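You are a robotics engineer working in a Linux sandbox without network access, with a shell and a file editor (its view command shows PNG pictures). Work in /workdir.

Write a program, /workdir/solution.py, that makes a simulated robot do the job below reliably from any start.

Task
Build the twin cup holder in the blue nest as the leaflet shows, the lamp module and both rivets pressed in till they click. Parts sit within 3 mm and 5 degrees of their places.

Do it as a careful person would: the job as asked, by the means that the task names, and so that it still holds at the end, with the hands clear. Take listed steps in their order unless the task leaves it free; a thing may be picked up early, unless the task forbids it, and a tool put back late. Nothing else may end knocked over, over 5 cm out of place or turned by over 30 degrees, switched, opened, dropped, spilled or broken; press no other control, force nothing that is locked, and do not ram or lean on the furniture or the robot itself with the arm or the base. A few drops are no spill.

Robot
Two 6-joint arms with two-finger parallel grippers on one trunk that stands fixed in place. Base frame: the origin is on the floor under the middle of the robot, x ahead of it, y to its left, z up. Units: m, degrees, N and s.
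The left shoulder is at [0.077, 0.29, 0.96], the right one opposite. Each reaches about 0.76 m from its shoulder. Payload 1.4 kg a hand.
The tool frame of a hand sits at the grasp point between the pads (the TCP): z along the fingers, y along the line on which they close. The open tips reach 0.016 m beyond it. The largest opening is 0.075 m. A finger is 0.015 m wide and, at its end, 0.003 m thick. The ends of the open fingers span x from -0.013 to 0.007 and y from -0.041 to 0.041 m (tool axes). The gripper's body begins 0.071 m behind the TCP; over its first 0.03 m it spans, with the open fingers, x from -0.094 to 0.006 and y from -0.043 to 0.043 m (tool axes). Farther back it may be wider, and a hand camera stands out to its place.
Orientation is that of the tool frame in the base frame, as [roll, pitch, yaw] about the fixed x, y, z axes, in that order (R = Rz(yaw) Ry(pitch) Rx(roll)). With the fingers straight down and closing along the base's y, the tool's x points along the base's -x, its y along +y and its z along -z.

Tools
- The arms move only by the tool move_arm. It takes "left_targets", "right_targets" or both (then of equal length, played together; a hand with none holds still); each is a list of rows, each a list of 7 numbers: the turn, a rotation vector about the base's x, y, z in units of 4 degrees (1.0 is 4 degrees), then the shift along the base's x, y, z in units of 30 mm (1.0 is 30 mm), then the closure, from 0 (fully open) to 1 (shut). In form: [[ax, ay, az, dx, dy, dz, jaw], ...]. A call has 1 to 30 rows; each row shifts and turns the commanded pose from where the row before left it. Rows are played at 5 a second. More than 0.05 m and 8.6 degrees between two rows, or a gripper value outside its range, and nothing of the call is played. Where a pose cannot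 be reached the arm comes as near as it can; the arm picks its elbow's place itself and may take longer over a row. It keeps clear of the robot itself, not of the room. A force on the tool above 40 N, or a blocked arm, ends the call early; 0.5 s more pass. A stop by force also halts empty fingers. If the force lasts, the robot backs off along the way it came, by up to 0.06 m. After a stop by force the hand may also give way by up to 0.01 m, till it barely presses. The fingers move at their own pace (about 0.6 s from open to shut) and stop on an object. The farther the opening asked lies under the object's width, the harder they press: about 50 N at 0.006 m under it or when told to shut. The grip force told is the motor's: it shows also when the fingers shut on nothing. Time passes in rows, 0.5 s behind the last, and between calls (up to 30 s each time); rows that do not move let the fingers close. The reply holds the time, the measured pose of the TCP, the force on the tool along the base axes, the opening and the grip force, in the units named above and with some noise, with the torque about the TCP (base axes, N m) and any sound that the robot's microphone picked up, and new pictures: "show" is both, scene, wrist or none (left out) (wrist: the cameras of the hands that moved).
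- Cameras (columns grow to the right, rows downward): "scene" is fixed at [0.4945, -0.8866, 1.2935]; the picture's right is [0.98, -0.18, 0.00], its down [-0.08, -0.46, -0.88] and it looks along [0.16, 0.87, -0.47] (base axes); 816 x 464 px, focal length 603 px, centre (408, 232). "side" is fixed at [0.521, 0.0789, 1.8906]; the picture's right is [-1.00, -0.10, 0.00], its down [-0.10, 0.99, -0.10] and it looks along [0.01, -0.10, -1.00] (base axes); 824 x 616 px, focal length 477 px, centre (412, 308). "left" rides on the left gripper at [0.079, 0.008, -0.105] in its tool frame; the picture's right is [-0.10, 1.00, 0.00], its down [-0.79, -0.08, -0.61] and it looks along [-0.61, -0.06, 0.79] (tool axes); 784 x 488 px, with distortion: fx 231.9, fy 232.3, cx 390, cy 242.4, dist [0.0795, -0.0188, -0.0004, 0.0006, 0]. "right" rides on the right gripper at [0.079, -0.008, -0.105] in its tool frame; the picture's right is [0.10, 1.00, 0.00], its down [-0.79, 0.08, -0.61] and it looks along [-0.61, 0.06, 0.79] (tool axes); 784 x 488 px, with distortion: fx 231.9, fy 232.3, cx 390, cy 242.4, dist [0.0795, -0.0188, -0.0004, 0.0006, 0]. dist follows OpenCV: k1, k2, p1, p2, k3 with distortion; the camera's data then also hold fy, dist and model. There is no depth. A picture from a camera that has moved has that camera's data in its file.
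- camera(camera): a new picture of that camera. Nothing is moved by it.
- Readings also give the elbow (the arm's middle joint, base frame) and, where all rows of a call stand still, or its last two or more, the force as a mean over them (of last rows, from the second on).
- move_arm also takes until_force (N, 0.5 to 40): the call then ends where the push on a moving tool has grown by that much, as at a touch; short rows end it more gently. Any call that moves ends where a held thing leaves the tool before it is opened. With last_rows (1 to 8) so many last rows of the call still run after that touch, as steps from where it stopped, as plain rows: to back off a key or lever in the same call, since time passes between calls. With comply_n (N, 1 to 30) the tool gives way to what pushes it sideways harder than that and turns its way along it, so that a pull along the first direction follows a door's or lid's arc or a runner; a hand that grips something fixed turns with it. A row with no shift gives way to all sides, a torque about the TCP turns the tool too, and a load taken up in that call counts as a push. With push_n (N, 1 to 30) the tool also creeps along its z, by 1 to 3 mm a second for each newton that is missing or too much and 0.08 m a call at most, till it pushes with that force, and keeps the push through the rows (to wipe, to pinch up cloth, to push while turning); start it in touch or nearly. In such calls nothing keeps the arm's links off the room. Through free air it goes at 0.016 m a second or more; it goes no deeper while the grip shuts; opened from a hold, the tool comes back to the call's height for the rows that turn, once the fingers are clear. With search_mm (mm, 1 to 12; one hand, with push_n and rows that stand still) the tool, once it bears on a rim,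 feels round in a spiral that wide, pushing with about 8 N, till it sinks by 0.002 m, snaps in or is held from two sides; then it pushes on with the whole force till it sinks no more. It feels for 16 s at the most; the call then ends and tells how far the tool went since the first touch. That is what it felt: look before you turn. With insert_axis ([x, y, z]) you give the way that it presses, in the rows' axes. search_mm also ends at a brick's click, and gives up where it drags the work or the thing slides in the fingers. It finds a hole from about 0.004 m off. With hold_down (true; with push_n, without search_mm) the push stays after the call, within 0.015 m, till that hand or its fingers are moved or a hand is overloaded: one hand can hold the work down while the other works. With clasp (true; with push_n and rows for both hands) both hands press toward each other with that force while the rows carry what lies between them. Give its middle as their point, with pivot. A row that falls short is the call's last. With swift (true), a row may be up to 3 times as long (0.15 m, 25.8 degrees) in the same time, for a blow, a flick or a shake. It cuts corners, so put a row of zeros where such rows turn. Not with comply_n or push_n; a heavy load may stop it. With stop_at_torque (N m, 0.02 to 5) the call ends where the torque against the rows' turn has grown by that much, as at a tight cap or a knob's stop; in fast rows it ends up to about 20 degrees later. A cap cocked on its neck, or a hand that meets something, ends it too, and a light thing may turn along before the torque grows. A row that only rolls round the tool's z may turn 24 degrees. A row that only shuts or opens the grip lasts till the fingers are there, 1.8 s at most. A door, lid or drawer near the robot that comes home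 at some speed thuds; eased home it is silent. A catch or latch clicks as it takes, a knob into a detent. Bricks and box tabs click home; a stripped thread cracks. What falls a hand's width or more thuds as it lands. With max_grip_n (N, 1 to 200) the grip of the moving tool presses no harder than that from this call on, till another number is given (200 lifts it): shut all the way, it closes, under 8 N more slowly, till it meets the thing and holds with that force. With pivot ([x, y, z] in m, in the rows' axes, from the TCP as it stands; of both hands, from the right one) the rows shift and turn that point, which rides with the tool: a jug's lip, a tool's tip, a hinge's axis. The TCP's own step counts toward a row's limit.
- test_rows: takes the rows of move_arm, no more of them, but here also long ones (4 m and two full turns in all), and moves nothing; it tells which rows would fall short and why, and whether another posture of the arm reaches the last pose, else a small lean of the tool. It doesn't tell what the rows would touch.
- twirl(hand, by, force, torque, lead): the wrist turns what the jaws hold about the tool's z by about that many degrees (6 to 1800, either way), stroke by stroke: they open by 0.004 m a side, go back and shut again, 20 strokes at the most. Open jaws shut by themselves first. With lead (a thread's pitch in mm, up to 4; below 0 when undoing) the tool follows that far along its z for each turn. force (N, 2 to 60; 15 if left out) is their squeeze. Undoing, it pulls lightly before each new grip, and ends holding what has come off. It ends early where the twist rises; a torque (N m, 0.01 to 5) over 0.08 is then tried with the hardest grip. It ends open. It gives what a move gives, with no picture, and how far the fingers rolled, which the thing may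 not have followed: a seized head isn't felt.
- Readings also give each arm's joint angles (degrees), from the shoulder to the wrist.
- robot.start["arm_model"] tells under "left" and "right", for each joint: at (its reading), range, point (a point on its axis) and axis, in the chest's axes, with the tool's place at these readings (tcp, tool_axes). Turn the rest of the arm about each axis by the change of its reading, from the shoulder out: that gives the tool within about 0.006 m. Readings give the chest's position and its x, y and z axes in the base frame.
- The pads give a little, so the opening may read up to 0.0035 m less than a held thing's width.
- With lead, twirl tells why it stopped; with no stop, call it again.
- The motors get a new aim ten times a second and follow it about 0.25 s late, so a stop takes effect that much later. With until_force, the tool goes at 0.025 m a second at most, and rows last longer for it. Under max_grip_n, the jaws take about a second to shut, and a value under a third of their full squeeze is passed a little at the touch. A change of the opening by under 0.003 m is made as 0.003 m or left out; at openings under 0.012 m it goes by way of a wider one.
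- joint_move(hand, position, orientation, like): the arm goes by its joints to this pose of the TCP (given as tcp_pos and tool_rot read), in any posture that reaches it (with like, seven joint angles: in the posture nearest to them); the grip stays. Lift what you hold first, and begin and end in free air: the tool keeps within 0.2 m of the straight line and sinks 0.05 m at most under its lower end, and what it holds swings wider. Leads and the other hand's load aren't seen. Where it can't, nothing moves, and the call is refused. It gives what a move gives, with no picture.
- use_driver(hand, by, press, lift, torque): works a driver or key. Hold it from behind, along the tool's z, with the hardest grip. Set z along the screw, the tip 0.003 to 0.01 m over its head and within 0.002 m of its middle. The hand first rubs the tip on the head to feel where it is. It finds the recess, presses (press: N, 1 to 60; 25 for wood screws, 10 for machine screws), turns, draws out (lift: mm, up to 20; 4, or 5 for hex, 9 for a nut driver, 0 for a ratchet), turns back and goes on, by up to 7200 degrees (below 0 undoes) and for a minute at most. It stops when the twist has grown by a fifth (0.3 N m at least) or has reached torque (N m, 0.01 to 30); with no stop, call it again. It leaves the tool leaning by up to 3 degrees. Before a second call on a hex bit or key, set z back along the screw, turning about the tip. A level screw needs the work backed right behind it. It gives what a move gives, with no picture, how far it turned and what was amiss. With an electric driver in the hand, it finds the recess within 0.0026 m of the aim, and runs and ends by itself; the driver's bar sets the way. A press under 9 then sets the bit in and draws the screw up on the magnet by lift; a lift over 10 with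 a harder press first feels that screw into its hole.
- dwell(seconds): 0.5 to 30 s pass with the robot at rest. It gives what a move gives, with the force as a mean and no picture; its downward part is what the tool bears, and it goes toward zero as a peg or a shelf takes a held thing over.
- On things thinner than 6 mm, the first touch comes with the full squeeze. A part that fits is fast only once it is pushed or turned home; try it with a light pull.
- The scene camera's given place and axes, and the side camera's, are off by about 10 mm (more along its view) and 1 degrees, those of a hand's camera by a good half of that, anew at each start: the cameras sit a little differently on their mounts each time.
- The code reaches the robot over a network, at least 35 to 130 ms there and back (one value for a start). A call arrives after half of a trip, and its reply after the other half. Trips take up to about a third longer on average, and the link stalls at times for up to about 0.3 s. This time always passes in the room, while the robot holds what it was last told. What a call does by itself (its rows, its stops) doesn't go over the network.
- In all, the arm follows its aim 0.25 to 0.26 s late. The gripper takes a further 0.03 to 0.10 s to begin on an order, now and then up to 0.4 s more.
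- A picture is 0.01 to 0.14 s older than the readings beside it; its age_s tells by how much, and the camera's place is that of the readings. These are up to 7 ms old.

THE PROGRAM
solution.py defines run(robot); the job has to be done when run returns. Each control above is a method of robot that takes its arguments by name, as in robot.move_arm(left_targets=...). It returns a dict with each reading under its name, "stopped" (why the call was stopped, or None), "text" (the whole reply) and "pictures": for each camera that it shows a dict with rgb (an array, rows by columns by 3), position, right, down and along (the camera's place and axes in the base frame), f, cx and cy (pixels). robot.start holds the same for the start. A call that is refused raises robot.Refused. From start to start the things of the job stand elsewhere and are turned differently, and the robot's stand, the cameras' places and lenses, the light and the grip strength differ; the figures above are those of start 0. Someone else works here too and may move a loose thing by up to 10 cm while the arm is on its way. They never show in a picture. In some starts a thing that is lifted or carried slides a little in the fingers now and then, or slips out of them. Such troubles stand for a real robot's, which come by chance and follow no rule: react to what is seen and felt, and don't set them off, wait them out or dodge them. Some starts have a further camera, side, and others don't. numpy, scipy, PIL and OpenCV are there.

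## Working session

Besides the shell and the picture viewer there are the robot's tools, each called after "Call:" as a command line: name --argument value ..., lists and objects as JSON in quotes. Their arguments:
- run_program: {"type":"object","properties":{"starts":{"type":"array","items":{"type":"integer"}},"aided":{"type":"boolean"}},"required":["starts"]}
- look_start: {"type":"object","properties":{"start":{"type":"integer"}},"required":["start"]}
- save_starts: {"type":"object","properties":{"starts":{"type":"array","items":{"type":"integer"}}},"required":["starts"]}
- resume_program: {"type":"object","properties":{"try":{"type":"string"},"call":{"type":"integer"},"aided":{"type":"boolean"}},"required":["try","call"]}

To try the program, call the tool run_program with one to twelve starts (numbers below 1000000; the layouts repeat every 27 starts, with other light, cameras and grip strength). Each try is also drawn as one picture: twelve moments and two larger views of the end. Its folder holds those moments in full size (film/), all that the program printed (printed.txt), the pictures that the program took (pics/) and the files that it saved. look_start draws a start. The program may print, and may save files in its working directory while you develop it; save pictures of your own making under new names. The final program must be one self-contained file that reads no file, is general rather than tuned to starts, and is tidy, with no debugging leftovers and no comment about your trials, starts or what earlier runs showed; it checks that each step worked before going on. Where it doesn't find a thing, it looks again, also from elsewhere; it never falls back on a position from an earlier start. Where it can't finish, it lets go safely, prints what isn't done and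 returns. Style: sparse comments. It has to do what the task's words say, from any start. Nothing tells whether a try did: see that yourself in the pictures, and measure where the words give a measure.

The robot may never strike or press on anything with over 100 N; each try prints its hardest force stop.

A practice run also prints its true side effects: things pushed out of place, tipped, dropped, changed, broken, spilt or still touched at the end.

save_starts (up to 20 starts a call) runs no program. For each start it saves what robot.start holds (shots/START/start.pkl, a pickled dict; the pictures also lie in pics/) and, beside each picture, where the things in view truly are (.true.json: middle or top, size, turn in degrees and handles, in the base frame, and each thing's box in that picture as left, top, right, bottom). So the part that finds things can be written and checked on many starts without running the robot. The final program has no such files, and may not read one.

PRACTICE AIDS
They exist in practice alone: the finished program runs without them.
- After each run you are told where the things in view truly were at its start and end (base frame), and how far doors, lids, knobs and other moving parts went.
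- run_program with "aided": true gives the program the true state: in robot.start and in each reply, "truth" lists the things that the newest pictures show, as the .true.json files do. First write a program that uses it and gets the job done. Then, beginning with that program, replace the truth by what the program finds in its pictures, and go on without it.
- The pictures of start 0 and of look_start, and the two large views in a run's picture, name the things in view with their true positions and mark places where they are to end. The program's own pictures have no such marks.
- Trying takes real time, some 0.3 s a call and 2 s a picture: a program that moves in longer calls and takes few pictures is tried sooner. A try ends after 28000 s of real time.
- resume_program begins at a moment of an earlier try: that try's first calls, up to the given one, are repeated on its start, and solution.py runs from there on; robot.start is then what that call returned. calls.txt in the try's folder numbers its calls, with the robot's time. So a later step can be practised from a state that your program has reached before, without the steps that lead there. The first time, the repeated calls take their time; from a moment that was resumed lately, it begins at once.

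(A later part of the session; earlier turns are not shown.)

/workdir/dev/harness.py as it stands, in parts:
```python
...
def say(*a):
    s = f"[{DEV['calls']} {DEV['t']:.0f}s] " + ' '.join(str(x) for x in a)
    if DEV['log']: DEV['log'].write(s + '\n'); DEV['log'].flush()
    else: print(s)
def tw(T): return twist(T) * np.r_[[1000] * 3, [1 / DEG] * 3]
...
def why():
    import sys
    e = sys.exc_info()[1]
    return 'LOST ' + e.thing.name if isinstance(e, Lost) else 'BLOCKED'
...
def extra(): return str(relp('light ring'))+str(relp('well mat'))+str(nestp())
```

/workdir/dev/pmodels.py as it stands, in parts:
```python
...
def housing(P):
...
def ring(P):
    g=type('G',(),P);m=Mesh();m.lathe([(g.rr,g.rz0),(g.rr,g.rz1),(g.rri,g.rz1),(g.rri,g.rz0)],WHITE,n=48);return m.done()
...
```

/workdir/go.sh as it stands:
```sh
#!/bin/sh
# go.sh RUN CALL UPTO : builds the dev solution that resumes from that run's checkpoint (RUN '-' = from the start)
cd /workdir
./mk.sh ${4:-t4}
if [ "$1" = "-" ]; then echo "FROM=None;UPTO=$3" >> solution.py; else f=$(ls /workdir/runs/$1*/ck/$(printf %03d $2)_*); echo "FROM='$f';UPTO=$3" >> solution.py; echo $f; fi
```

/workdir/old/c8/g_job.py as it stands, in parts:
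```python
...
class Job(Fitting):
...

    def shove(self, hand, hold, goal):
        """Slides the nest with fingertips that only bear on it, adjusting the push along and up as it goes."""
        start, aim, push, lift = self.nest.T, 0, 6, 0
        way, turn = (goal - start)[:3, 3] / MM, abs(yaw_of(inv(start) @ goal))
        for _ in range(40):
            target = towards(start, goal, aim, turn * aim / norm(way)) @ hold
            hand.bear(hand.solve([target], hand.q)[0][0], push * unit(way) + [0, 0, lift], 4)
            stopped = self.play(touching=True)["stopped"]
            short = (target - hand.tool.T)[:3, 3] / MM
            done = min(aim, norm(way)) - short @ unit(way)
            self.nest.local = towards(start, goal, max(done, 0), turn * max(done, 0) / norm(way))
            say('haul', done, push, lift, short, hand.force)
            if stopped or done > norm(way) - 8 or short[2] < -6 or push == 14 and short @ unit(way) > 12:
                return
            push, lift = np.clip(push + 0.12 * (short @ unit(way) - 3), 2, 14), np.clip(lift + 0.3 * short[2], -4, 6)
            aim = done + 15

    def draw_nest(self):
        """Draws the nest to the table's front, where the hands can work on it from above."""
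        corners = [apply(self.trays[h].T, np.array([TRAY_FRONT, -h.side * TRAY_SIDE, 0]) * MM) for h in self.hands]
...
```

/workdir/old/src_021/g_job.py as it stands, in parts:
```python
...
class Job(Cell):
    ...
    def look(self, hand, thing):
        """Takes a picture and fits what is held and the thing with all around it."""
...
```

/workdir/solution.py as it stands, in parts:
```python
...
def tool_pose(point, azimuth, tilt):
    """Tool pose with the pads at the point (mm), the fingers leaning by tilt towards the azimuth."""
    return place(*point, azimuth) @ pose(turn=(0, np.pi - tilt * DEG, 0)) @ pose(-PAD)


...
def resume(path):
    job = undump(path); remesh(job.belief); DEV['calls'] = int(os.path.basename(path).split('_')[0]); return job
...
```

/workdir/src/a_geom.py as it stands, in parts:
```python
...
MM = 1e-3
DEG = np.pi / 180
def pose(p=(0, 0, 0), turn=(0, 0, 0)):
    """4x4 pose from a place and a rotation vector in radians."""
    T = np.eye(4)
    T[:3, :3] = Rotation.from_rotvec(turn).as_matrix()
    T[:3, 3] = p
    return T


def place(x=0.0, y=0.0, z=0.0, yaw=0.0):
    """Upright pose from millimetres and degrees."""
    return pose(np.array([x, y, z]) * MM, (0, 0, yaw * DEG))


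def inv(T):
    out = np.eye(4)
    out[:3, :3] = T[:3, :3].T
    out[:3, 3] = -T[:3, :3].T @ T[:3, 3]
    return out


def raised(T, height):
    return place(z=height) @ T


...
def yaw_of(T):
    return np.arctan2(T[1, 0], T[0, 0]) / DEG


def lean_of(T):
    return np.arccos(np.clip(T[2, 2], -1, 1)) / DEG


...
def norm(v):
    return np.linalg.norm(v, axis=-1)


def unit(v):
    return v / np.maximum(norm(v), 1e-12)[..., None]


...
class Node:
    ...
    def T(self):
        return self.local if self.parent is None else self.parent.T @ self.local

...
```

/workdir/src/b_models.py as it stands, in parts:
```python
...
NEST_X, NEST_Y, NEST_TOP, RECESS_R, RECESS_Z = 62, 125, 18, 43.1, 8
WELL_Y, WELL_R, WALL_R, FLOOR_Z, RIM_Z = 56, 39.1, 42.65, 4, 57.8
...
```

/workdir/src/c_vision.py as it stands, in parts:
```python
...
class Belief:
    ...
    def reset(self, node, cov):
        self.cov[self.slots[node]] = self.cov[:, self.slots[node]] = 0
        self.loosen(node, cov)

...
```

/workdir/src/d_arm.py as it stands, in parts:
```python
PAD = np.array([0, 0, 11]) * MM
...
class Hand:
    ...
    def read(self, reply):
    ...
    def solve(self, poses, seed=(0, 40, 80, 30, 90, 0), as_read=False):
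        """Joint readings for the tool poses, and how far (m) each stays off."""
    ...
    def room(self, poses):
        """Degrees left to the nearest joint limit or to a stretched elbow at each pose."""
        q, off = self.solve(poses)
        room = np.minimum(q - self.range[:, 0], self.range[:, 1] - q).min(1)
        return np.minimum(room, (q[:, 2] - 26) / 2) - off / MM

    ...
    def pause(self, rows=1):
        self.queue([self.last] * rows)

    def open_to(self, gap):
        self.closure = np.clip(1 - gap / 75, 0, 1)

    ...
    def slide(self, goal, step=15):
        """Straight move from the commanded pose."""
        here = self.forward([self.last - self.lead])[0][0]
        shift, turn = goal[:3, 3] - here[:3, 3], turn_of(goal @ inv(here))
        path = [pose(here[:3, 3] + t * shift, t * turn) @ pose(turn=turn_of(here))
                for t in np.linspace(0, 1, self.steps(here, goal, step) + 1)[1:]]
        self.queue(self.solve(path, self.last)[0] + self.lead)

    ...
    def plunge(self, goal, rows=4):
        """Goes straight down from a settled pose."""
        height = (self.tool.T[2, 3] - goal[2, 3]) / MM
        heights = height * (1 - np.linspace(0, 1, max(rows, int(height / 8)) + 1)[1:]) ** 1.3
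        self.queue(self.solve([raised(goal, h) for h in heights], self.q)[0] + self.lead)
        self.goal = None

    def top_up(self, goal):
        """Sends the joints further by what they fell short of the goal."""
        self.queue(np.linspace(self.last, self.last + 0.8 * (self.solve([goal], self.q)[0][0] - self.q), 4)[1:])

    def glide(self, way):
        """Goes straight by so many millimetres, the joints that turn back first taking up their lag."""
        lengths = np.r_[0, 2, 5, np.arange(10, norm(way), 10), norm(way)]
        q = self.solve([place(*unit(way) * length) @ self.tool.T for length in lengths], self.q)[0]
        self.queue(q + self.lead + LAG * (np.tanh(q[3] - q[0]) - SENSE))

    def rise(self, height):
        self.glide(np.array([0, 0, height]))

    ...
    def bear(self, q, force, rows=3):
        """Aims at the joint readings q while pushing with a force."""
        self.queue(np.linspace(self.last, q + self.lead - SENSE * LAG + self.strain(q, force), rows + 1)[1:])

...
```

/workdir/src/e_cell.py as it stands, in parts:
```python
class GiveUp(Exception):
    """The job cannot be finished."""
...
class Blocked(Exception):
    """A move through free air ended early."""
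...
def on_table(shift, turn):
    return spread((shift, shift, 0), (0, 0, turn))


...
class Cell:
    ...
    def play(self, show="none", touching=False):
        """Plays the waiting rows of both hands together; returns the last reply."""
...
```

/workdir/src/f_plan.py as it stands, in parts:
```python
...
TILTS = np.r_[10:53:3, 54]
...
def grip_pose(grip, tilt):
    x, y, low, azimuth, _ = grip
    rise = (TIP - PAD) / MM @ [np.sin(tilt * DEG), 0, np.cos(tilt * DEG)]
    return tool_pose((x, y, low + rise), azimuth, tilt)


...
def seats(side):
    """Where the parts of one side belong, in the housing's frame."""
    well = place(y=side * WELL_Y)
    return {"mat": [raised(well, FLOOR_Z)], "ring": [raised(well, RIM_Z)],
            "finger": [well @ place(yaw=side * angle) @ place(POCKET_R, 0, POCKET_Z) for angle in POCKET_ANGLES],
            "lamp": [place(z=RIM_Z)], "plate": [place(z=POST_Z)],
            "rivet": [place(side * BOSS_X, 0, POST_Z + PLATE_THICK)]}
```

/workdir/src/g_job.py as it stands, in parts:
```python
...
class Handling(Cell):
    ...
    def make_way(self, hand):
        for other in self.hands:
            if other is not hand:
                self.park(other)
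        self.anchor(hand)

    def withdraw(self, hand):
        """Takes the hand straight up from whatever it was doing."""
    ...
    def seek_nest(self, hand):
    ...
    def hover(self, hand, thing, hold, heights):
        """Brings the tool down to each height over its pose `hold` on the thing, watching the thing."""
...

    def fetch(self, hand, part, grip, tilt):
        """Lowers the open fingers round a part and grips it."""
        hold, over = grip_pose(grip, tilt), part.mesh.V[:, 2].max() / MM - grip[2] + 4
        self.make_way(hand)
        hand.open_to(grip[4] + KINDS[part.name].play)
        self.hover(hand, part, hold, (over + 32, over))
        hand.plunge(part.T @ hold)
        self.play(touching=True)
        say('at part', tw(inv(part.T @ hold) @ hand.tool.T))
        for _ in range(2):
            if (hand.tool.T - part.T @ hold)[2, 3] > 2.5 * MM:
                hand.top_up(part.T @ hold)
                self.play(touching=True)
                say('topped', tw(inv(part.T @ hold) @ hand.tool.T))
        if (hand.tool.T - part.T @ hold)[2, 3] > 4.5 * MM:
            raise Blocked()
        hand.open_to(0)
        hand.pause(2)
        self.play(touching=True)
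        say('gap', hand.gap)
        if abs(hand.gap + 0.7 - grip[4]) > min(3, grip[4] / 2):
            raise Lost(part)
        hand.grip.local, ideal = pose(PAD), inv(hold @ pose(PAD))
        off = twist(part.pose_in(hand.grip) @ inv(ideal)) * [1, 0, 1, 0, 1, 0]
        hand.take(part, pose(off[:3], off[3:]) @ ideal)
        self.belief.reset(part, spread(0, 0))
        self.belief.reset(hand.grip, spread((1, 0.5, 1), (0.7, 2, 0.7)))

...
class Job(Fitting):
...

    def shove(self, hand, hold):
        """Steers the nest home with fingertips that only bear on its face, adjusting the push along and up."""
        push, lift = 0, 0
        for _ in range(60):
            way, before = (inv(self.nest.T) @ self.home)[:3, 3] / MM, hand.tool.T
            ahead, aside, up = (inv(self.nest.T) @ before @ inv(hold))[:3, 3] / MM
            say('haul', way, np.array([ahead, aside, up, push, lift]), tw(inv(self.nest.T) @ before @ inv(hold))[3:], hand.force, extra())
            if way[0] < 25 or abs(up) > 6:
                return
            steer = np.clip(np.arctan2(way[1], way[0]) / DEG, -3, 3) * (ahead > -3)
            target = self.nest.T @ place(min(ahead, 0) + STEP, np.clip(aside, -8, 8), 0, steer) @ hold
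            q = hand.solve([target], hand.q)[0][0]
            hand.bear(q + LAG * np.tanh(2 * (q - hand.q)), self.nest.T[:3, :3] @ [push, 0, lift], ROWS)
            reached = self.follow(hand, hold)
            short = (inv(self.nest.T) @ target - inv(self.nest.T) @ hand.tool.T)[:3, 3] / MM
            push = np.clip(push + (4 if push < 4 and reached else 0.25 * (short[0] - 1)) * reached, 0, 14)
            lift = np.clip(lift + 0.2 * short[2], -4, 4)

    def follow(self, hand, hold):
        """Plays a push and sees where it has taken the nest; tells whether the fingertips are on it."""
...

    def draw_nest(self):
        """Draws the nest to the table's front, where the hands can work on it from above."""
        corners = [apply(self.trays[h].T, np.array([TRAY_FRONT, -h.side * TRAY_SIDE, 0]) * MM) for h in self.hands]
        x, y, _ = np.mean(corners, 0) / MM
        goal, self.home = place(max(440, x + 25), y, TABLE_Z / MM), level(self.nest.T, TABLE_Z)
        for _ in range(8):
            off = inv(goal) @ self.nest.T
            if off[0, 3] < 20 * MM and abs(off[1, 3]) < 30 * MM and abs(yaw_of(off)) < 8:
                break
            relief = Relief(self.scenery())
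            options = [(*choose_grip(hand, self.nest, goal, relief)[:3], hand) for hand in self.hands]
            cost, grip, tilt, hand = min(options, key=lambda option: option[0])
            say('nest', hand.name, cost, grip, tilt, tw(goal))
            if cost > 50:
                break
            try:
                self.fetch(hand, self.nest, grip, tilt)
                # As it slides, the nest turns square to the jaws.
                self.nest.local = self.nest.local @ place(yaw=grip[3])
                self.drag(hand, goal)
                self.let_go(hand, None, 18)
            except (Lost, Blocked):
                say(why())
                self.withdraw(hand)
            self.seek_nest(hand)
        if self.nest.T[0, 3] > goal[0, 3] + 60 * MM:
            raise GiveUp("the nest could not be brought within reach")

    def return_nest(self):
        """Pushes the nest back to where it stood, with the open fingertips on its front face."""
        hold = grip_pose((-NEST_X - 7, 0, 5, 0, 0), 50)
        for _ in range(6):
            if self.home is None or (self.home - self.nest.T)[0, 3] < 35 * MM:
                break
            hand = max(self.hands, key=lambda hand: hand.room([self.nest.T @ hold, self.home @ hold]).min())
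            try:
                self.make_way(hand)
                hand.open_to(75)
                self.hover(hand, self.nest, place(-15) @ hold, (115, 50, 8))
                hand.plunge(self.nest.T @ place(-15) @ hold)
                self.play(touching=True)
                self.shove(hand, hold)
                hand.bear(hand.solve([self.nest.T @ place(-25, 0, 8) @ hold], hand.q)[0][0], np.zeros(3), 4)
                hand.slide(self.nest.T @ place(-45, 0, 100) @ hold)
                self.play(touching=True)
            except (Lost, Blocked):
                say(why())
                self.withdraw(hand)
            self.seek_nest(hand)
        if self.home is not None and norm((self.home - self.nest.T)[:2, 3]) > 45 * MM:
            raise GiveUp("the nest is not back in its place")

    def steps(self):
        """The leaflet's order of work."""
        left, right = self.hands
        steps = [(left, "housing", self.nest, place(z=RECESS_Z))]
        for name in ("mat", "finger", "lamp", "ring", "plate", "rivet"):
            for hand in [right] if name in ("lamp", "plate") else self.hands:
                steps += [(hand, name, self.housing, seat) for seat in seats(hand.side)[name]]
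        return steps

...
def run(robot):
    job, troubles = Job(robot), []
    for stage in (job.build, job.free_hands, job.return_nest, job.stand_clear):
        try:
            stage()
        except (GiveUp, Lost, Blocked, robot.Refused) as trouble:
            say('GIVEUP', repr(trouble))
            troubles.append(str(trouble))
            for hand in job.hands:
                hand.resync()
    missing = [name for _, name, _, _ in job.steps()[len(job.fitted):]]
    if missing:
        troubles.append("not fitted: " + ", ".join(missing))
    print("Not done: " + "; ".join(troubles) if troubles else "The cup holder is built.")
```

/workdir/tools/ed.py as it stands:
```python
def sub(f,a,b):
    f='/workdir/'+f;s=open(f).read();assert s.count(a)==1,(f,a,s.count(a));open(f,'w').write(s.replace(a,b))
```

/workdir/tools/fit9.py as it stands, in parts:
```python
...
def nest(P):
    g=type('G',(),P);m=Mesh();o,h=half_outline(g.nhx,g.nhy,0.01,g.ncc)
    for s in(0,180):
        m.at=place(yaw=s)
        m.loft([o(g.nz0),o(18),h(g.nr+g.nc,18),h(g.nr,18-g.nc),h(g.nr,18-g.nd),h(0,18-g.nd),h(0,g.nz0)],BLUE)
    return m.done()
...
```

```bash
cd /workdir && cat > /tmp/e.py <<'EOF'
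exec(open('tools/ed.py').read())
s=open('src/g_job.py').read()
a=s.index("    def shove(self"); b=s.index("    def draw_nest(self")
s=s[:a]+'''    def shove(self, hand, hold):
        """Steers the nest home with fingertips that only bear on it, adjusting the push along and up as it goes."""
        aim, push, lift = 0, 6, 0
        for _ in range(30):
            home = inv(self.nest.T) @ self.home
            bearing = np.clip(np.arctan2(home[1, 3], home[0, 3]) / DEG, yaw_of(home) - 20, yaw_of(home) + 20)
            bend = np.clip(bearing / 25, -0.15, 0.15)
            target = self.nest.T @ place(aim, yaw=aim * bend) @ hold
            hand.bear(hand.solve([target], hand.q)[0][0], self.nest.T[:3, :3] @ [push, 0, lift], 4)
            stopped = self.play(touching=True)["stopped"]
            short, _, low = (target - hand.tool.T)[:3, 3] @ self.nest.T[:3, :3] / MM
            done = max(aim - short, 0)
            self.nest.local = self.nest.T @ place(done, yaw=done * bend)
            say('haul', home[:2, 3] / MM, np.array([yaw_of(self.nest.T), done, push, lift, _, low]), hand.force, extra())
            if stopped or home[0, 3] / MM - done < 24 or low < -6 or push > 11 and done < 2:
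                return
            aim, push, lift = 15, np.clip(push + 0.12 * (short - 3), 2, 14), np.clip(lift + 0.3 * low, -4, 4)

'''+s[b:]
a=s.index("        hold = grip_pose((-NEST_X - 7"); b=s.index("    def steps(self")
s=s[:a]+'''        hold = grip_pose((-NEST_X - 9, 0, 5.5, 0, 0), 50)
        for _ in range(8):
            if self.home is None or (inv(self.nest.T) @ self.home)[0, 3] < 32 * MM:
                break
            hand = max(self.hands, key=lambda hand: hand.room([self.nest.T @ hold, self.home @ hold]).min())
            try:
                self.make_way(hand)
                hand.open_to(75)
                self.hover(hand, self.nest, place(-13, 0, 1.5) @ hold, (115, 50, 8))
                hand.plunge(self.nest.T @ place(-13, 0, 1.5) @ hold)
                self.play(touching=True)
                say('down', tw(inv(self.nest.T) @ hand.tool.T @ inv(hold)))
                hand.glide((self.nest.T @ place(2, 0, 1.5) @ hold - hand.tool.T)[:3, 3] / MM)
                self.play(touching=True)
                say('contact', tw(inv(self.nest.T) @ hand.tool.T @ inv(hold)), hand.force)
                self.shove(hand, hold)
                hand.bear(hand.solve([self.nest.T @ place(-25, 0, 8) @ hold], hand.q)[0][0], np.zeros(3), 4)
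                hand.slide(self.nest.T @ place(-45, 0, 100) @ hold)
                self.play(touching=True)
            except (Lost, Blocked):
                say(why())
                self.withdraw(hand)
            self.seek_nest(hand)
        if self.home is not None and norm((self.home - self.nest.T)[:2, 3]) > 48 * MM:
            raise GiveUp("the nest is not back in its place")

    def centre(self, hand, ring, seat):
        """Brushes a ring outwards with the shut fingertips, till the edge of the plate's hole stops them."""
        holds = [seat @ grip_pose((11, hand.side * 18, 0, hand.side * azimuth, 0), tilt)
                 for tilt in TILTS[TILTS > 30] for azimuth in (12, 0)]
        hold = holds[np.minimum(hand.room([self.housing.T @ hold for hold in holds]), 8).argmax()]
        outwards = hand.side * self.housing.T[:3, 1]
        self.make_way(hand)
        hand.open_to(0)
        self.hover(hand, self.housing, hold, (55, 26))
        say('CENTRE', hand.name, lean_of(hand.tool.T), tw(inv(seat) @ ring.local)[:3], extra())
        hand.plunge(self.housing.T @ hold)
        self.play(touching=True)
        say('in', tw(inv(self.housing.T) @ hand.tool.T @ inv(hold))[:3], (inv(self.housing.T @ seat) @ hand.tool.T @ pose(PAD))[:3, 3] / MM)
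        hand.glide(20 * outwards)
        self.play(touching=True)
        say('out', (inv(self.housing.T @ seat) @ hand.tool.T @ pose(PAD))[:3, 3] / MM, hand.force, extra())
        hand.glide(-12 * outwards)
        self.play(touching=True)
        hand.rise(55)
        self.belief.reset(ring, on_table(2, 0))
        self.look(hand, self.housing)
        say('CENTRED', tw(inv(seat) @ ring.local)[:3], extra())

    def centre_rings(self):
        """The rings creep inwards while the nest slides."""
        if len(self.fitted) < len(self.steps()):
            return
        for (hand, name, _, seat), part in zip(self.steps(), self.fitted):
            if name == "ring":
                self.belief.reset(part, on_table(2, 0))
                self.centre(hand, part, seat)

'''+s[b:]
s=s.replace("job.return_nest, job.stand_clear","job.return_nest, job.centre_rings, job.stand_clear")
open('src/g_job.py','w').write(s)
EOF
python3 /tmp/e.py; ./go.sh 028_start22 263 16; cat > tools/h.sh <<'EOF'
#!/bin/sh
# h.sh RUN pattern n
grep -E "$2" /workdir/runs/$1*/log.txt | sed -E -e 's/  */ /g' -e 's/\.0\b//g' -e 's/\[ /[/g' | cut -c1-${4:-200} | head -${3:-40}
EOF
chmod +x tools/h.sh
```

```text
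/workdir/runs/028_start22/ck/263_14rivet.pkl
```

Call:
resume_program --try "028_start22" --call 263 --aided true

```text
start 22: the program ran to its end; ended at 897 s after 102 calls; force stops 4, the hardest at 40 N; side effects: none; picture: runs/033_start22/film.png
truly, at the start (base frame, m): assembly nest middle [0.641, 0.09, 0.749], turned -87.0 degrees; holder housing middle [0.685, 0.375, 0.798], turned -93.0 degrees; trim plate middle [0.677, -0.225, 0.773], turned -96.0 degrees; well mat middle [0.556, 0.469, 0.774], turned -93.0 degrees; light ring middle [0.55, 0.358, 0.773], turned -93.0 degrees; centring finger middle [0.464, 0.476, 0.774], turned -93.0 degrees; centring finger middle [0.461, 0.421, 0.774], turned -93.0 degrees; centring finger middle [0.458, 0.366, 0.774], turned -93.0 degrees; well mat middle [0.554, -0.124, 0.774], turned -96.0 degrees; light ring middle [0.542, -0.234, 0.773], turned -96.0 degrees; centring finger middle [0.462, -0.111, 0.774], turned -96.0 degrees; centring finger middle [0.456, -0.166, 0.774], turned -96.0 degrees; centring finger middle [0.45, -0.22, 0.774], turned -96.0 degrees; push rivet middle [0.546, 0.272, 0.758], turned -93.0 degrees; push rivet middle [0.532, -0.32, 0.758], turned -96.0 degrees; lamp module middle [0.449, -0.285, 0.761], turned -96.0 degrees
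truly, at the end (base frame, m): assembly nest middle [0.619, 0.095, 0.749], turned -91.0 degrees; holder housing middle [0.618, 0.095, 0.784], turned -91.0 degrees; trim plate middle [0.617, 0.095, 0.82], turned -91.0 degrees; well mat middle [0.617, 0.15, 0.764], turned -89.0 degrees; light ring middle [0.618, 0.148, 0.81], turned -91.0 degrees; centring finger middle [0.654, 0.129, 0.794], turned -121.0 degrees; centring finger middle [0.619, 0.193, 0.794], turned -1.0 degrees; well mat middle [0.615, 0.039, 0.764], turned -93.0 degrees; light ring middle [0.617, 0.041, 0.81], turned -133.0 degrees; centring finger middle [0.653, 0.06, 0.794], turned -61.0 degrees; centring finger middle [0.616, -0.003, 0.794], turned 179.0 degrees; push rivet middle [0.656, 0.094, 0.821], turned -121.0 degrees; push rivet middle [0.58, 0.095, 0.821], turned -46.0 degrees; holder parts board middle [0.591, 0.38, 0.754], turned -93.0 degrees; holder parts board middle [0.584, -0.215, 0.754], turned -96.0 degrees
Not done: the housing was lost from view
```

```bash
cd /workdir && tools/h.sh 033 "haul|down|contact|nest at|CENTRE|\] in|\] out|STOP|LOST|BLOCK|GIVE" 45
```

```text
[271 676s] down [-14.19 1.02 0.51 0.09 0.19 -0.16]
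[272 677s] contact [1.57 0.79 3.61 0.2 -0.1 0.19] [-7.3 3.4 6.1]
[273 679s] haul [178.13 -3.69] [-0.45 2.83 6. 0. -0.95 -4.76] [-6.6 1.4 2. ] [[0, 55, 1], [0, -55, -45]][[-1, 55, 1], [-1, -58, -1]][([0.462, 0.098], -90)]
[274 680s] STOPPED stopped in row 4 (left hand): the force on the tool passed its limit at 40 N (the readings are from after the stop); the commanded pose is now the measured one
[274 680s] haul [175.31 -3.28] [-0.45 0. 5.3 -1.43 -0.18 -3.39] [-0.3 -0.8 -0.7] [[0, 55, 1], [0, -55, -45]][[-1, 55, 1], [-1, -58, -2]][([0.463, 0.098], -90)]
[277 687s] nest at [459.42 93.27 740. 0. 0. -0.38]
[283 706s] down [-14.51 1.09 0.91 0.28 0.16 0.07]
[284 707s] contact [3.06 -0.04 6.5 0.19 -0.42 0.39] [-6.9 3.2 4.8]
[285 709s] haul [177.92 -2.48] [-0.55 4.6 6. 0. 0.15 -7.38] [-6.1 -1.8 4.6] [[0, 55, 1], [0, -55, -45]][[-1, 55, 1], [-1, -58, -2]][([0.463, 0.098], -90)]
[288 715s] nest at [459.98 92.82 740. 0. 0. -0.45]
[294 733s] down [-13.01 -0.02 1.12 0.14 0.1 -0.06]
[295 734s] contact [2.93 -0.44 5.88 0.12 -0.39 0.24] [-4.5 3.3 3.6]
[296 736s] haul [177.55 -2.07] [-0.56 4.09 6. 0. 0.14 -6.41] [-4.9 0.3 2.6] [[0, 55, 1], [0, -55, -45]][[-1, 55, 1], [-1, -58, -2]][([0.463, 0.098], -90)]
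[299 742s] nest at [460.28 92.62 740. 0. 0. -0.45]
[305 761s] down [-13.37 0.58 -0.27 0.15 0.31 -0.25]
[306 763s] contact [1.61 0.29 4.14 0.52 0.01 -0.39] [-5.5 1.5 3.8]
[307 764s] haul [177.33 -1.99] [-0.54 3.6 6. 0. -0.61 -5.54] [-7.2 2.6 3.5] [[0, 55, 1], [0, -55, -45]][[-1, 55, 1], [-1, -58, -2]][([0.463, 0.098], -90)]
[308 766s] STOPPED stopped in row 4 (left hand): the force on the tool passed its limit at 40 N (the readings are from after the stop); the commanded pose is now the measured one
[308 766s] haul [173.73 -1.71] [-0.54 0. 5.21 -1.66 -0.34 -4.59] [-0.6 -0.2 0.3] [[1, 55, 1], [0, -54, -45]][[0, 56, 0], [-1, -57, -2]][([0.465, 0.098], -90)]
[311 773s] nest at [461.66 92.11 740. 0. 0. -0.5 ]
[316 789s] down [-13.54 0.34 1.14 0.03 0.25 -0.16]
[317 790s] contact [1.57 0.39 3.48 0.26 -0.15 0.05] [-8.8 2.5 6.9]
[318 792s] haul [175.95 -1.33] [-0.54 2.81 6. 0. -0.91 -4.67] [-7.8 1.9 0.6] [[1, 55, 1], [0, -54, -45]][[0, 56, 0], [-1, -57, -2]][([0.465, 0.098], -90)]
[319 793s] STOPPED stopped in row 4 (left hand): the force on the tool passed its limit at 40 N (the readings are from after the stop); the commanded pose is now the measured one
[319 793s] haul [173.14 -1.18] [-0.54 0. 5.3 -1.4 -0.53 -3.11] [0.2 -0.1 0.6] [[1, 55, 0], [0, -55, -46]][[0, 55, 0], [0, -57, -2]][([0.465, 0.098], -90)]
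[322 800s] nest at [462.04 91.81 740. 0. 0. -0.55]
[327 816s] down [-13.63 0.15 1.34 0.14 0. 0.09]
[328 818s] contact [2.17 1.29 4.75 0.18 -0.38 0.27] [-8.1 3.8 5.8]
[329 819s] haul [175.57 -0.89] [-0.59 3.73 6. 0. -1.04 -5.8 ] [-6.5 1.4 5. ] [[1, 55, 0], [0, -55, -46]][[0, 55, 0], [0, -57, -2]][([0.465, 0.098], -90)]
[330 821s] STOPPED stopped in row 4 (left hand): the force on the tool passed its limit at 40 N (the readings are from after the stop); the commanded pose is now the measured one
[330 821s] haul [171.84 -0.76] [-0.59 0. 5.19 -1.74 -1.08 -4.85] [-0.8 -0.6 0.7] [[0, 55, 0], [0, -55, -46]][[0, 55, 0], [-1, -57, -2]][([0.466, 0.097], -90)]
[333 828s] nest at [462.72 91.64 740. 0. 0. -0.5 ]
[338 843s] down [-15.12 2.03 -0.3 0.22 0.38 0.05]
[339 845s] contact [0.57 3.01 -0.8 0.48 0.58 0.06] [-3.8 1.4 2.5]
[340 846s] haul [174.91 -0.88] [-0.52 2.08 6. 0. -2.84 -1.09] [-6. 1.5 0.3] [[0, 55, 0], [0, -55, -46]][[0, 55, 0], [-1, -57, -2]][([0.466, 0.097], -90)]
[341 848s] haul [172.83 -0.81] [-0.57 4.9 5.39 -0.33 -2.41 3.81] [-12.3 3.1 5.6] [[0.1, 54, 1], [-0.1, -54, -45]][[-1, 55, 1], [-0, -57, -1]][([0.47, 0.097], -91)]
[342 849s] haul [167.93 -0.66] [-0.62 5.29 6.24 0.81 -3.17 3.11] [-12.3 2. 1.7] [[0.1, 53, 1], [-0.1, -54, -45]][[-1, 55, 1], [-1, -57, -2]][([0.475, 0.097], -91)]
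[343 851s] haul [162.64 -0.52] [-0.69 9.58 7.05 1.75 -2.34 -0.95] [-12.1 1.9 1.8] [[-0.9, 53, 0], [-1.1, -54, -45]][[-2, 55, 1], [-2, -57, -2]][([0.484, 0.097], -91)]
[344 852s] haul [153.06 -0.33] [-0.75 11.48 7.34 1.46 -1.3 -2.12] [-11.5 3. 5.1] [[-0.9, 53, 0], [-0.1, -54, -45]][[-2, 55, 1], [-1, -57, -2]][([0.496, 0.097], -91)]
[345 854s] haul [141.59 -0.19] [-0.77 6.88 7.4 0.83 -2.69 2.28] [-12.5 1.9 3.1] [[-0.9, 53, 0], [-0.1, -54, -45]][[-2, 55, 2], [-2, -57, -2]][([0.503, 0.097], -91)]
[346 855s] haul [134.71 -0.14] [-0.8 11.29 8.02 1.51 0.4 -3.28] [-13.7 2.1 1.7] [[-0.9, 53, 0], [-0, -55, -45]][[-2, 55, 2], [-2, -57, -2]][([0.514, 0.097], -91)]
[347 856s] haul [123.42 -0.08] [-0.81 10.78 8.1 0.52 -0.72 -1.46] [-12.5 2. 2.3] [[-0.9, 54, 0], [-1.1, -54, -44]][[-2, 56, 2], [-2, -56, -2]][([0.524, 0.097], -91)]
[348 858s] haul [112.64 -0.05] [-0.82 10.08 8.25 0.09 -1.65 -0.25] [-15.4 2.4 2.9] [[-0.9, 53, 0], [-1.1, -54, -44]][[-2, 56, 2], [-2, -56, -2]][([0.535, 0.096], -91)]
[349 859s] haul [102.57 -0.03] [-0.83 9.47 8.48 0.01 -2.08 0.44] [-12.8 3.1 1.7] [[0.1, 53, 0], [-0.1, -54, -44]][[-2, 56, 2], [-1, -56, -2]][([0.544, 0.096], -91)]
[350 861s] haul [93.09 -0.02] [-0.84 11.18 8.78 0.14 -1.82 -0.34] [-10.5 0.2 0.3] [[0.1, 53, 0], [-0.1, -54, -43]][[-2, 55, 2], [-1, -56, -2]][([0.555, 0.096], -91)]
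```

```bash
cd /workdir && tools/h.sh 033 "CENTRE|\] in|\] out|LOST|GIVE|fit " 400 | tail -8; cat > /tmp/k.py <<'EOF'
import pickle,sys
src=open('solution.py').read()
g={'__name__':'offline'}
exec(src,g)
globals().update(g)
job=resume('runs/028_start22/ck/263_14rivet.pkl')
print(job.hands[0].range)
for x,y in ((440,0),(440,100),(440,-60),(560,0),(660,0),(670,100),(620,140),(600,-60)):
  line=''
  for hand in job.hands:
    for roll in (90,-90):
      hold=tool_pose((-62,0,15),0,54)@place(yaw=roll)
      T=place(x,y,740)@hold
      line+=' %5.1f'%hand.room([T])[0]
      if y==0 and x==440: print(hand.solve([T])[0])
  print(x,y,line)
EOF
python3 /tmp/k.py
```

```text
[361 884s] fit 61 0.2s housing:115/0.36/2.4
[362 886s] fit 62 0.6s nest:16/0.04/2.2 mat:35/0.64/2.4 ring:105/0.63/2.8 rivet:42/0.75/2.9 finger:11/0.43/2.7 finger:35/0.62/2.7 housing:99/0.37/2.2 ring:86/0.40/2.6 rivet:51/0.92/2.6 finger:19/0.16/
[362 886s] fit 63 0.2s housing:113/0.36/1.1
[363 890s] fit 64 0.5s nest:13/0.00/1.8 mat:44/0.71/2.4 ring:104/0.60/2.8 rivet:42/0.78/2.4 finger:12/0.29/3.2 finger:34/0.60/2.1 housing:100/0.33/1.8 ring:85/0.43/2.2 rivet:53/0.95/2.7 finger:20/0.15
[363 890s] fit 65 0.2s housing:106/0.37/1.2
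[364 893s] fit 66 0.5s nest:18/0.04/1.2 mat:37/0.59/2 ring:108/0.65/2.4 rivet:42/0.75/2.1 finger:11/0.31/2.8 finger:34/0.64/1.7 housing:116/0.26/1.2 ring:89/0.41/1.6 rivet:50/0.88/2.2 finger:18/0.10/1
[364 893s] fit 67 0.3s housing:130/0.32/1.1
[364 893s] GIVEUP Lost('the housing was lost from view')
[[-148.  173.]
 [ -88.  118.]
 [   2.  175.]
 [ -88.   88.]
 [   2.  178.]
 [-118.  118.]]
[[ 62.76  48.14 114.32 -14.68 136.02 -42.77]]
[[ 55.28  41.3  136.17 -35.62 131.73 118.  ]]
[[ 57.47  40.27 136.22 -35.73 132.97 118.  ]]
[[ 64.79  47.21 114.55 -16.37 136.34 -43.78]]
440 0   42.0 -38.3 -38.3  41.7
440 100   36.4   2.2 -71.5  28.4
440 -60   35.3 -59.4 -12.0  44.3
560 0   35.3   2.9   3.4  35.5
660 0   22.4   9.1   9.7  22.7
670 100   33.0  17.2   3.2 -31.6
620 140   43.0  19.0 -10.3 -124.2
600 -60   21.2   0.9  11.6  38.4
```

```bash
cd /workdir && cat > /tmp/e.py <<'EOF'
exec(open('tools/ed.py').read())
s=open('src/g_job.py').read()
a=s.index("    def shove(self"); b=s.index("    def draw_nest(self")
s=s[:a]+'''    def shove(self, hand, hold, goal):
        """Slides the nest with fingertips that straddle its edge, pushing as hard as it takes."""
        start, way = self.nest.T, (goal - self.nest.T)[:3, 3] / MM
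        done, stride, push = 0, 0, 7
        for _ in range(40):
            target = place(*(done + stride) * unit(way)) @ start @ hold
            hand.bear(hand.solve([target], hand.q)[0][0], push * unit(way) + [0, 0, -2], 4)
            stopped = self.play(touching=True)["stopped"]
            short = (target - hand.tool.T)[:3, 3] / MM
            gained = max(stride - short @ unit(way), 0)
            done += gained
            self.nest.local = place(*done * unit(way)) @ start
            say('haul', np.array([done, stride, push]), short, hand.force, extra())
            if stopped or done > norm(way) - 4 or abs(short[2]) > 7 or push == 22 and gained < 1:
                return
            stride = min(2 * gained + 3, 15, norm(way) - done)
            push = np.clip(push + min(0.3 * (short @ unit(way) - 2), 1.5) + (gained < 2), 2, 22)

'''+s[b:]
a=s.index("    def return_nest(self"); b=s.index("    def centre(self")
s=s[:a]+'''    def return_nest(self):
        """Pushes the nest back to where it stood, one finger on its top and the other on its front face."""
        for _ in range(6):
            if self.home is None or norm((self.home - self.nest.T)[:2, 3]) < 36 * MM:
                return
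            goal = place(-20) @ self.home
            x, y, _ = (inv(self.nest.T) @ goal)[:3, 3]
            edge = 1 - NEST_X, -NEST_X * np.clip(y / max(x, MM), -0.5, 0.5), NEST_TOP - 2.5
            holds = {hand: tool_pose(edge, 0, 54) @ place(yaw=90 * hand.side) for hand in self.hands}
            hand = max(holds, key=lambda hand: hand.room([self.nest.T @ holds[hand], goal @ holds[hand]]).min())
            hold = holds[hand]
            try:
                self.make_way(hand)
                hand.open_to(13)
                self.hover(hand, self.nest, hold @ place(z=-20), (105, 45, 0))
                say('down', hand.name, tw(inv(self.nest.T) @ hand.tool.T @ inv(hold)))
                hand.glide((self.nest.T @ hold - hand.tool.T)[:3, 3] / MM)
                self.play(touching=True)
                say('contact', (inv(self.nest.T) @ hand.tool.T - hold)[:3, 3] / MM, hand.force)
                self.shove(hand, hold, goal)
                hand.bear(hand.solve([self.nest.T @ hold @ place(z=-28)], hand.q)[0][0], np.zeros(3), 4)
                hand.slide(self.nest.T @ place(-45, 0, 100) @ hold)
                self.play(touching=True)
            except (Lost, Blocked):
                say(why())
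                self.withdraw(hand)
            self.seek_nest(hand)
        if norm((self.home - self.nest.T)[:2, 3]) > 48 * MM:
            raise GiveUp("the nest is not back in its place")

'''+s[b:]
a=s.index("    def centre(self"); b=s.index("    def centre_rings(self")
s=s[:a]+'''    def centre(self, hand, ring, seat):
        """Brushes a ring outwards with the shut fingertips, till the edge of the plate's hole stops them."""
        holds = [self.housing.local @ seat @ grip_pose((11, hand.side * 18, 0, hand.side * azimuth, 0), tilt)
                 for tilt in TILTS[TILTS > 30] for azimuth in (12, 0)]
        hold = holds[np.minimum(hand.room([self.nest.T @ hold for hold in holds]), 8).argmax()]
        self.make_way(hand)
        hand.open_to(0)
        self.hover(hand, self.nest, hold, (55, 26))
        say('CENTRE', hand.name, lean_of(hand.tool.T), tw(inv(seat) @ ring.local)[:3], extra())
        hand.plunge(self.nest.T @ hold)
        self.play(touching=True)
        say('in', (inv(self.housing.T @ seat) @ hand.tool.T @ pose(PAD))[:3, 3] / MM)
        for way in (20, -12):
            hand.glide(way * hand.side * self.nest.T[:3, 1])
            self.play(touching=True)
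            say('out', (inv(self.housing.T @ seat) @ hand.tool.T @ pose(PAD))[:3, 3] / MM, hand.force, extra())
        hand.rise(55)
        self.belief.reset(ring, on_table(2, 0))
        self.look(hand, self.nest)
        say('CENTRED', tw(inv(seat) @ ring.local)[:3], extra())

'''+s[b:]
open('src/g_job.py','w').write(s)
EOF
python3 /tmp/e.py; ./go.sh 028_start22 263 16
```

```text
/workdir/runs/028_start22/ck/263_14rivet.pkl
```

Call:
resume_program --try "028_start22" --call 263 --aided true

```text
start 22: the program ran to its end; ended at 761 s after 47 calls; force stops 1, the hardest at 40 N; side effects: none; picture: runs/034_start22/film.png
truly, at the start (base frame, m): assembly nest middle [0.641, 0.09, 0.749], turned -87.0 degrees; holder housing middle [0.685, 0.375, 0.798], turned -93.0 degrees; trim plate middle [0.677, -0.225, 0.773], turned -96.0 degrees; well mat middle [0.556, 0.469, 0.774], turned -93.0 degrees; light ring middle [0.55, 0.358, 0.773], turned -93.0 degrees; centring finger middle [0.464, 0.476, 0.774], turned -93.0 degrees; centring finger middle [0.461, 0.421, 0.774], turned -93.0 degrees; centring finger middle [0.458, 0.366, 0.774], turned -93.0 degrees; well mat middle [0.554, -0.124, 0.774], turned -96.0 degrees; light ring middle [0.542, -0.234, 0.773], turned -96.0 degrees; centring finger middle [0.462, -0.111, 0.774], turned -96.0 degrees; centring finger middle [0.456, -0.166, 0.774], turned -96.0 degrees; centring finger middle [0.45, -0.22, 0.774], turned -96.0 degrees; push rivet middle [0.546, 0.272, 0.758], turned -93.0 degrees; push rivet middle [0.532, -0.32, 0.758], turned -96.0 degrees; lamp module middle [0.449, -0.285, 0.761], turned -96.0 degrees
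truly, at the end (base frame, m): assembly nest middle [0.617, 0.098, 0.749], turned -89.0 degrees; holder housing middle [0.616, 0.098, 0.784], turned -89.0 degrees; trim plate middle [0.616, 0.098, 0.82], turned -89.0 degrees; well mat middle [0.613, 0.154, 0.764], turned -87.0 degrees; light ring middle [0.616, 0.154, 0.81], turned -89.0 degrees; centring finger middle [0.652, 0.134, 0.794], turned -119.0 degrees; centring finger middle [0.614, 0.196, 0.794], turned 1.0 degrees; well mat middle [0.615, 0.042, 0.764], turned -91.0 degrees; light ring middle [0.617, 0.044, 0.81], turned -132.0 degrees; centring finger middle [0.653, 0.064, 0.794], turned -59.0 degrees; centring finger middle [0.618, 0.0, 0.794], turned -179.0 degrees; push rivet middle [0.654, 0.099, 0.821], turned -119.0 degrees; push rivet middle [0.578, 0.098, 0.821], turned -44.0 degrees; holder parts board middle [0.591, 0.38, 0.754], turned -93.0 degrees; holder parts board middle [0.584, -0.215, 0.754], turned -96.0 degrees
The cup holder is built.
```

```bash
cd /workdir && tools/h.sh 034 "haul|down|contact|nest at|CENTRE|\] in|\] out|STOP|LOST|BLOCK|GIVE" 45
```

```text
[272 680s] down left [-16.18 -1.44 12.98 -0.36 -0.18 -0.12]
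[273 683s] STOPPED stopped in row 6 (left hand): the force on the tool passed its limit at 40 N (the readings are from after the stop); the commanded pose is now the measured one
[273 683s] contact [-1.96 -1.32 3.85] [-0.1 -0.4 -1.1]
[274 684s] haul [0 0 7] [0.67 1.61 -2.65] [-8. 0. 3.] [[0, 55, 1], [0, -55, -45]][[-1, 55, 1], [0, -58, -1]][([0.462, 0.098], -90)]
[275 686s] haul [0.07 3. 7.59] [2.97 1.22 -2.47] [-11.8 2.8 5.1] [[0, 55, 1], [0, -55, -45]][[-1, 55, 1], [0, -58, -1]][([0.462, 0.098], -90)]
[276 687s] haul [1.36 3.14 8.86] [1.89 1.23 -2.66] [-11.5 1.8 4.3] [[1, 55, 1], [0, -55, -45]][[-1, 55, 1], [0, -58, -1]][([0.464, 0.098], -90)]
[277 688s] haul [6.07 5.59 9.82] [0.93 1.44 -2.94] [-12.8 1.8 5.5] [[0, 54, 1], [-1, -54, -45]][[-1, 55, 1], [-1, -57, -2]][([0.468, 0.098], -90)]
[278 690s] haul [13.77 12.4 9.48] [4.76 1.83 -2.73] [-13.7 0.6 3.4] [[-1, 53, 1], [0, -54, -45]][[-1, 55, 1], [-1, -57, -2]][([0.476, 0.098], -90)]
[279 691s] haul [26.23 15. 10.29] [2.6 1.81 -2.9 ] [-14.5 2.4 5.5] [[0, 53, 0], [0, -54, -45]][[-1, 55, 1], [-1, -57, -2]][([0.488, 0.098], -90)]
[280 693s] haul [37.98 15. 10.46] [3.28 0.92 -3.16] [-12.5 2.4 4.2] [[0, 53, 0], [0, -54, -45]][[-2, 56, 2], [-1, -56, -2]][([0.5, 0.098], -90)]
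[281 694s] haul [51. 15. 10.83] [2.05 2.15 -3.24] [-10.4 1.6 4.2] [[-1, 53, 0], [0, -54, -44]][[-2, 56, 2], [-2, -56, -2]][([0.513, 0.098], -90)]
[282 696s] haul [64.19 15. 10.83] [1.89 2.74 -3.2 ] [-14.3 2.6 4.5] [[-1, 53, 0], [0, -54, -44]][[-2, 56, 2], [-2, -56, -2]][([0.526, 0.098], -90)]
[283 697s] haul [76.94 15. 10.77] [2.3 1.43 -3.4 ] [-13.2 2.5 4.9] [[-1, 53, 0], [-1, -54, -43]][[-2, 56, 2], [-2, -56, -2]][([0.538, 0.098], -90)]
[284 699s] haul [90.04 15. 10.84] [1.96 1.93 -3.56] [-11.7 1.5 4.7] [[-1, 53, 0], [-1, -54, -43]][[-3, 56, 2], [-2, -56, -2]][([0.551, 0.098], -90)]
[285 700s] haul [103. 15. 10.81] [2.07 1.12 -3.55] [-11.6 3.1 3.9] [[-1, 53, 0], [0, -54, -42]][[-2, 56, 2], [-1, -56, -2]][([0.564, 0.098], -90)]
[286 702s] haul [115.84 15. 10.82] [2.25 2.51 -3.73] [-15.6 3.2 4.7] [[-0.1, 53, -1], [-0.9, -54, -43]][[-1, 56, 1], [-2, -56, -3]][([0.577, 0.098], -90)]
[287 703s] haul [128.54 15. 10.87] [2.38 2.6 -3.71] [-13.6 2.1 3.9] [[-0.1, 53, 0], [-0.9, -54, -43]][[-2, 56, 1], [-2, -56, -3]][([0.589, 0.098], -89)]
[288 704s] haul [141.31 15. 10.96] [2.3 2.11 -3.9 ] [-11.9 2.3 3.2] [[-1.1, 53, 0], [-0.9, -54, -43]][[-2, 56, 1], [-2, -56, -2]][([0.602, 0.098], -89)]
[289 706s] haul [155.12 15. 11.03] [1.26 2.21 -4.09] [-15.7 3.1 4.8] [[-0.1, 53, 0], [0.1, -54, -43]][[-2, 56, 2], [-2, -56, -2]][([0.616, 0.098], -89)]
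[292 714s] nest at [612.06 92.57 740. 0. 0. 0.61]
[295 725s] CENTRE left 149.1540794872524 [0.77 -2.85 0.36] [[-0.1, 53, 0], [-0.9, -54, -43]][[-2, 56, 2], [-2, -56, -2]][([0.617, 0.098], -89)]
[296 727s] in [13.32 17.83 10.15]
[297 728s] out [14.02 32.87 6.06] [8.5 -3.7 -0.5] [[1, 56, 0], [0.1, -53, -43]][[-2, 56, 2], [-2, -55, -2]][([0.617, 0.098], -89)]
[298 730s] out [15.15 21.46 9.45] [-8.4 1.8 -0.1] [[1, 56, 0], [0.1, -53, -43]][[-2, 56, 2], [-2, -55, -2]][([0.617, 0.098], -89)]
[299 732s] CENTRED [1.46 -0.89 0.36] [[1, 56, 0], [0.1, -53, -43]][[-2, 56, 2], [-2, -55, -2]][([0.617, 0.098], -89)]
[305 749s] CENTRE right 131.2704140281736 [-0.48 2.14 0.54] [[1, 56, 0], [0.1, -53, -43]][[-2, 56, 2], [-2, -55, -2]][([0.617, 0.098], -89)]
[306 751s] in [11.96 -17.3 13.78]
[307 753s] out [10.52 -36.29 9.84] [9.2 7.5 -1.3] [[1, 56, 0], [0.1, -54, -43]][[-2, 56, 2], [-2, -56, -2]][([0.617, 0.098], -89)]
[308 754s] out [10.42 -24.91 11.61] [-7.2 -5.8 0. ] [[1, 56, 0], [0.1, -54, -43]][[-2, 56, 2], [-2, -56, -2]][([0.617, 0.098], -89)]
[309 757s] CENTRED [-0.01 1.83 0.53] [[1, 56, 0], [0.1, -54, -43]][[-2, 56, 2], [-2, -56, -2]][([0.617, 0.098], -89)]
```

```bash
cd /workdir && cat > /tmp/e.py <<'EOF'
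exec(open('tools/ed.py').read())
f='src/g_job.py'
sub(f,'''    def fetch(self, hand, part, grip, tilt):''','''    def descend(self, hand, goal):
        """Goes straight down to the goal from a settled pose over it."""
        hand.plunge(goal)
        self.play(touching=True)
        say('at part', tw(inv(goal) @ hand.tool.T))
        for _ in range(2):
            if (hand.tool.T - goal)[2, 3] > 2.5 * MM:
                hand.top_up(goal)
                self.play(touching=True)
                say('topped', tw(inv(goal) @ hand.tool.T))
        if (hand.tool.T - goal)[2, 3] > 4.5 * MM:
            raise Blocked()

    def fetch(self, hand, part, grip, tilt):''')
s=open(f).read()
a=s.index("        hand.plunge(part.T @ hold)\n        self.play(touching=True)\n        say('at part'"); b=s.index("        hand.open_to(0)\n        hand.pause(2)",a)
s=s[:a]+"        self.descend(hand, part.T @ hold)\n"+s[b:]
a=s.index("    def centre(self"); b=s.index("    def steps(self")
s=s[:a]+'''    def centre(self, hand, ring, seat):
        """Brushes a ring outwards with the shut fingertips, till the edge of the plate's hole stops them."""
        holds = [self.housing.local @ seat @ grip_pose((11, hand.side * 18, -2.5, hand.side * azimuth, 0), tilt)
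                 for tilt in TILTS[TILTS > 20] for azimuth in (12, 0)]
        hold = holds[np.minimum(hand.room([self.nest.T @ hold for hold in holds]), 8).argmax()]
        self.make_way(hand)
        for k in range(5):
            try:
                hand.open_to(0)
                self.belief.reset(ring, on_table(2, 0))
                self.hover(hand, self.nest, hold, (58, 29))
                say('CENTRE', hand.name, 180 - lean_of(hand.tool.T), tw(inv(seat) @ ring.local)[:3], extra())
                if norm((inv(seat) @ ring.local)[:2, 3]) < (1.7 + 0.25 * k) * MM:
                    hand.rise(45)
                    return
                self.descend(hand, self.nest.T @ hold)
                say('in', (inv(self.housing.T @ seat) @ hand.tool.T @ pose(PAD))[:3, 3] / MM)
                for way in (17 + k, -12):
                    hand.glide(way * hand.side * self.nest.T[:3, 1])
                    self.play(touching=True)
                    say('out', (inv(self.housing.T @ seat) @ hand.tool.T @ pose(PAD))[:3, 3] / MM, hand.force, extra())
                hand.rise(45)
                self.play(touching=True)
            except (Lost, Blocked):
                say(why())
                self.withdraw(hand)
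                self.seek_nest(hand)
        raise GiveUp("a ring lies off centre")

    def centre_rings(self):
        """Undoes the creep of the rings that comes of sliding the nest."""
        if len(self.fitted) == len(self.steps()):
            for (hand, name, _, seat), part in zip(self.steps(), self.fitted):
                if name == "ring":
                    self.centre(hand, part, seat)

'''+s[b:]
s=s.replace("NEST_TOP - 2.5\n","NEST_TOP + 0.5\n")
s=s.replace("hand.glide((self.nest.T @ hold - hand.tool.T)[:3, 3] / MM)","hand.glide((self.nest.T @ hold @ place(z=-3) - hand.tool.T)[:3, 3] / MM)")
s=s.replace("push * unit(way) + [0, 0, -2], 4)","push * unit(way) + [0, 0, -3.5], 4)")
open(f,'w').write(s)
sub('src/f_plan.py','''    """Where the parts of one side belong, in the housing's frame."""''','''    """Where the parts of one side belong on the housing; a mat is turned against the way it will creep."""''')
sub('src/f_plan.py','''"mat": [raised(well, FLOOR_Z)]''','''"mat": [well @ place(z=FLOOR_Z, yaw=-1.5 * side)]''')
EOF
python3 /tmp/e.py; ./go.sh 028_start22 263 16
```

```text
/workdir/runs/028_start22/ck/263_14rivet.pkl
```

Call:
resume_program --try "028_start22" --call 263 --aided true

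```text
start 22: the program ran to its end; ended at 805 s after 53 calls; force stops 2, the hardest at 40 N; side effects: none; picture: runs/035_start22/film.png
truly, at the start (base frame, m): assembly nest middle [0.641, 0.09, 0.749], turned -87.0 degrees; holder housing middle [0.685, 0.375, 0.798], turned -93.0 degrees; trim plate middle [0.677, -0.225, 0.773], turned -96.0 degrees; well mat middle [0.556, 0.469, 0.774], turned -93.0 degrees; light ring middle [0.55, 0.358, 0.773], turned -93.0 degrees; centring finger middle [0.464, 0.476, 0.774], turned -93.0 degrees; centring finger middle [0.461, 0.421, 0.774], turned -93.0 degrees; centring finger middle [0.458, 0.366, 0.774], turned -93.0 degrees; well mat middle [0.554, -0.124, 0.774], turned -96.0 degrees; light ring middle [0.542, -0.234, 0.773], turned -96.0 degrees; centring finger middle [0.462, -0.111, 0.774], turned -96.0 degrees; centring finger middle [0.456, -0.166, 0.774], turned -96.0 degrees; centring finger middle [0.45, -0.22, 0.774], turned -96.0 degrees; push rivet middle [0.546, 0.272, 0.758], turned -93.0 degrees; push rivet middle [0.532, -0.32, 0.758], turned -96.0 degrees; lamp module middle [0.449, -0.285, 0.761], turned -96.0 degrees
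truly, at the end (base frame, m): assembly nest middle [0.656, 0.091, 0.749], turned -101.0 degrees; holder housing middle [0.657, 0.09, 0.784], turned -101.0 degrees; trim plate middle [0.657, 0.09, 0.82], turned -101.0 degrees; well mat middle [0.67, 0.145, 0.764], turned -101.0 degrees; light ring middle [0.669, 0.146, 0.81], turned -101.0 degrees; centring finger middle [0.7, 0.117, 0.794], turned -131.0 degrees; centring finger middle [0.676, 0.186, 0.794], turned -11.0 degrees; well mat middle [0.647, 0.034, 0.764], turned -103.0 degrees; light ring middle [0.647, 0.035, 0.81], turned -141.0 degrees; centring finger middle [0.686, 0.049, 0.794], turned -71.0 degrees; centring finger middle [0.638, -0.006, 0.794], turned 169.0 degrees; push rivet middle [0.694, 0.083, 0.821], turned -132.0 degrees; push rivet middle [0.62, 0.098, 0.821], turned -57.0 degrees; holder parts board middle [0.591, 0.38, 0.754], turned -93.0 degrees; holder parts board middle [0.584, -0.215, 0.754], turned -96.0 degrees
Not done: a ring lies off centre
```

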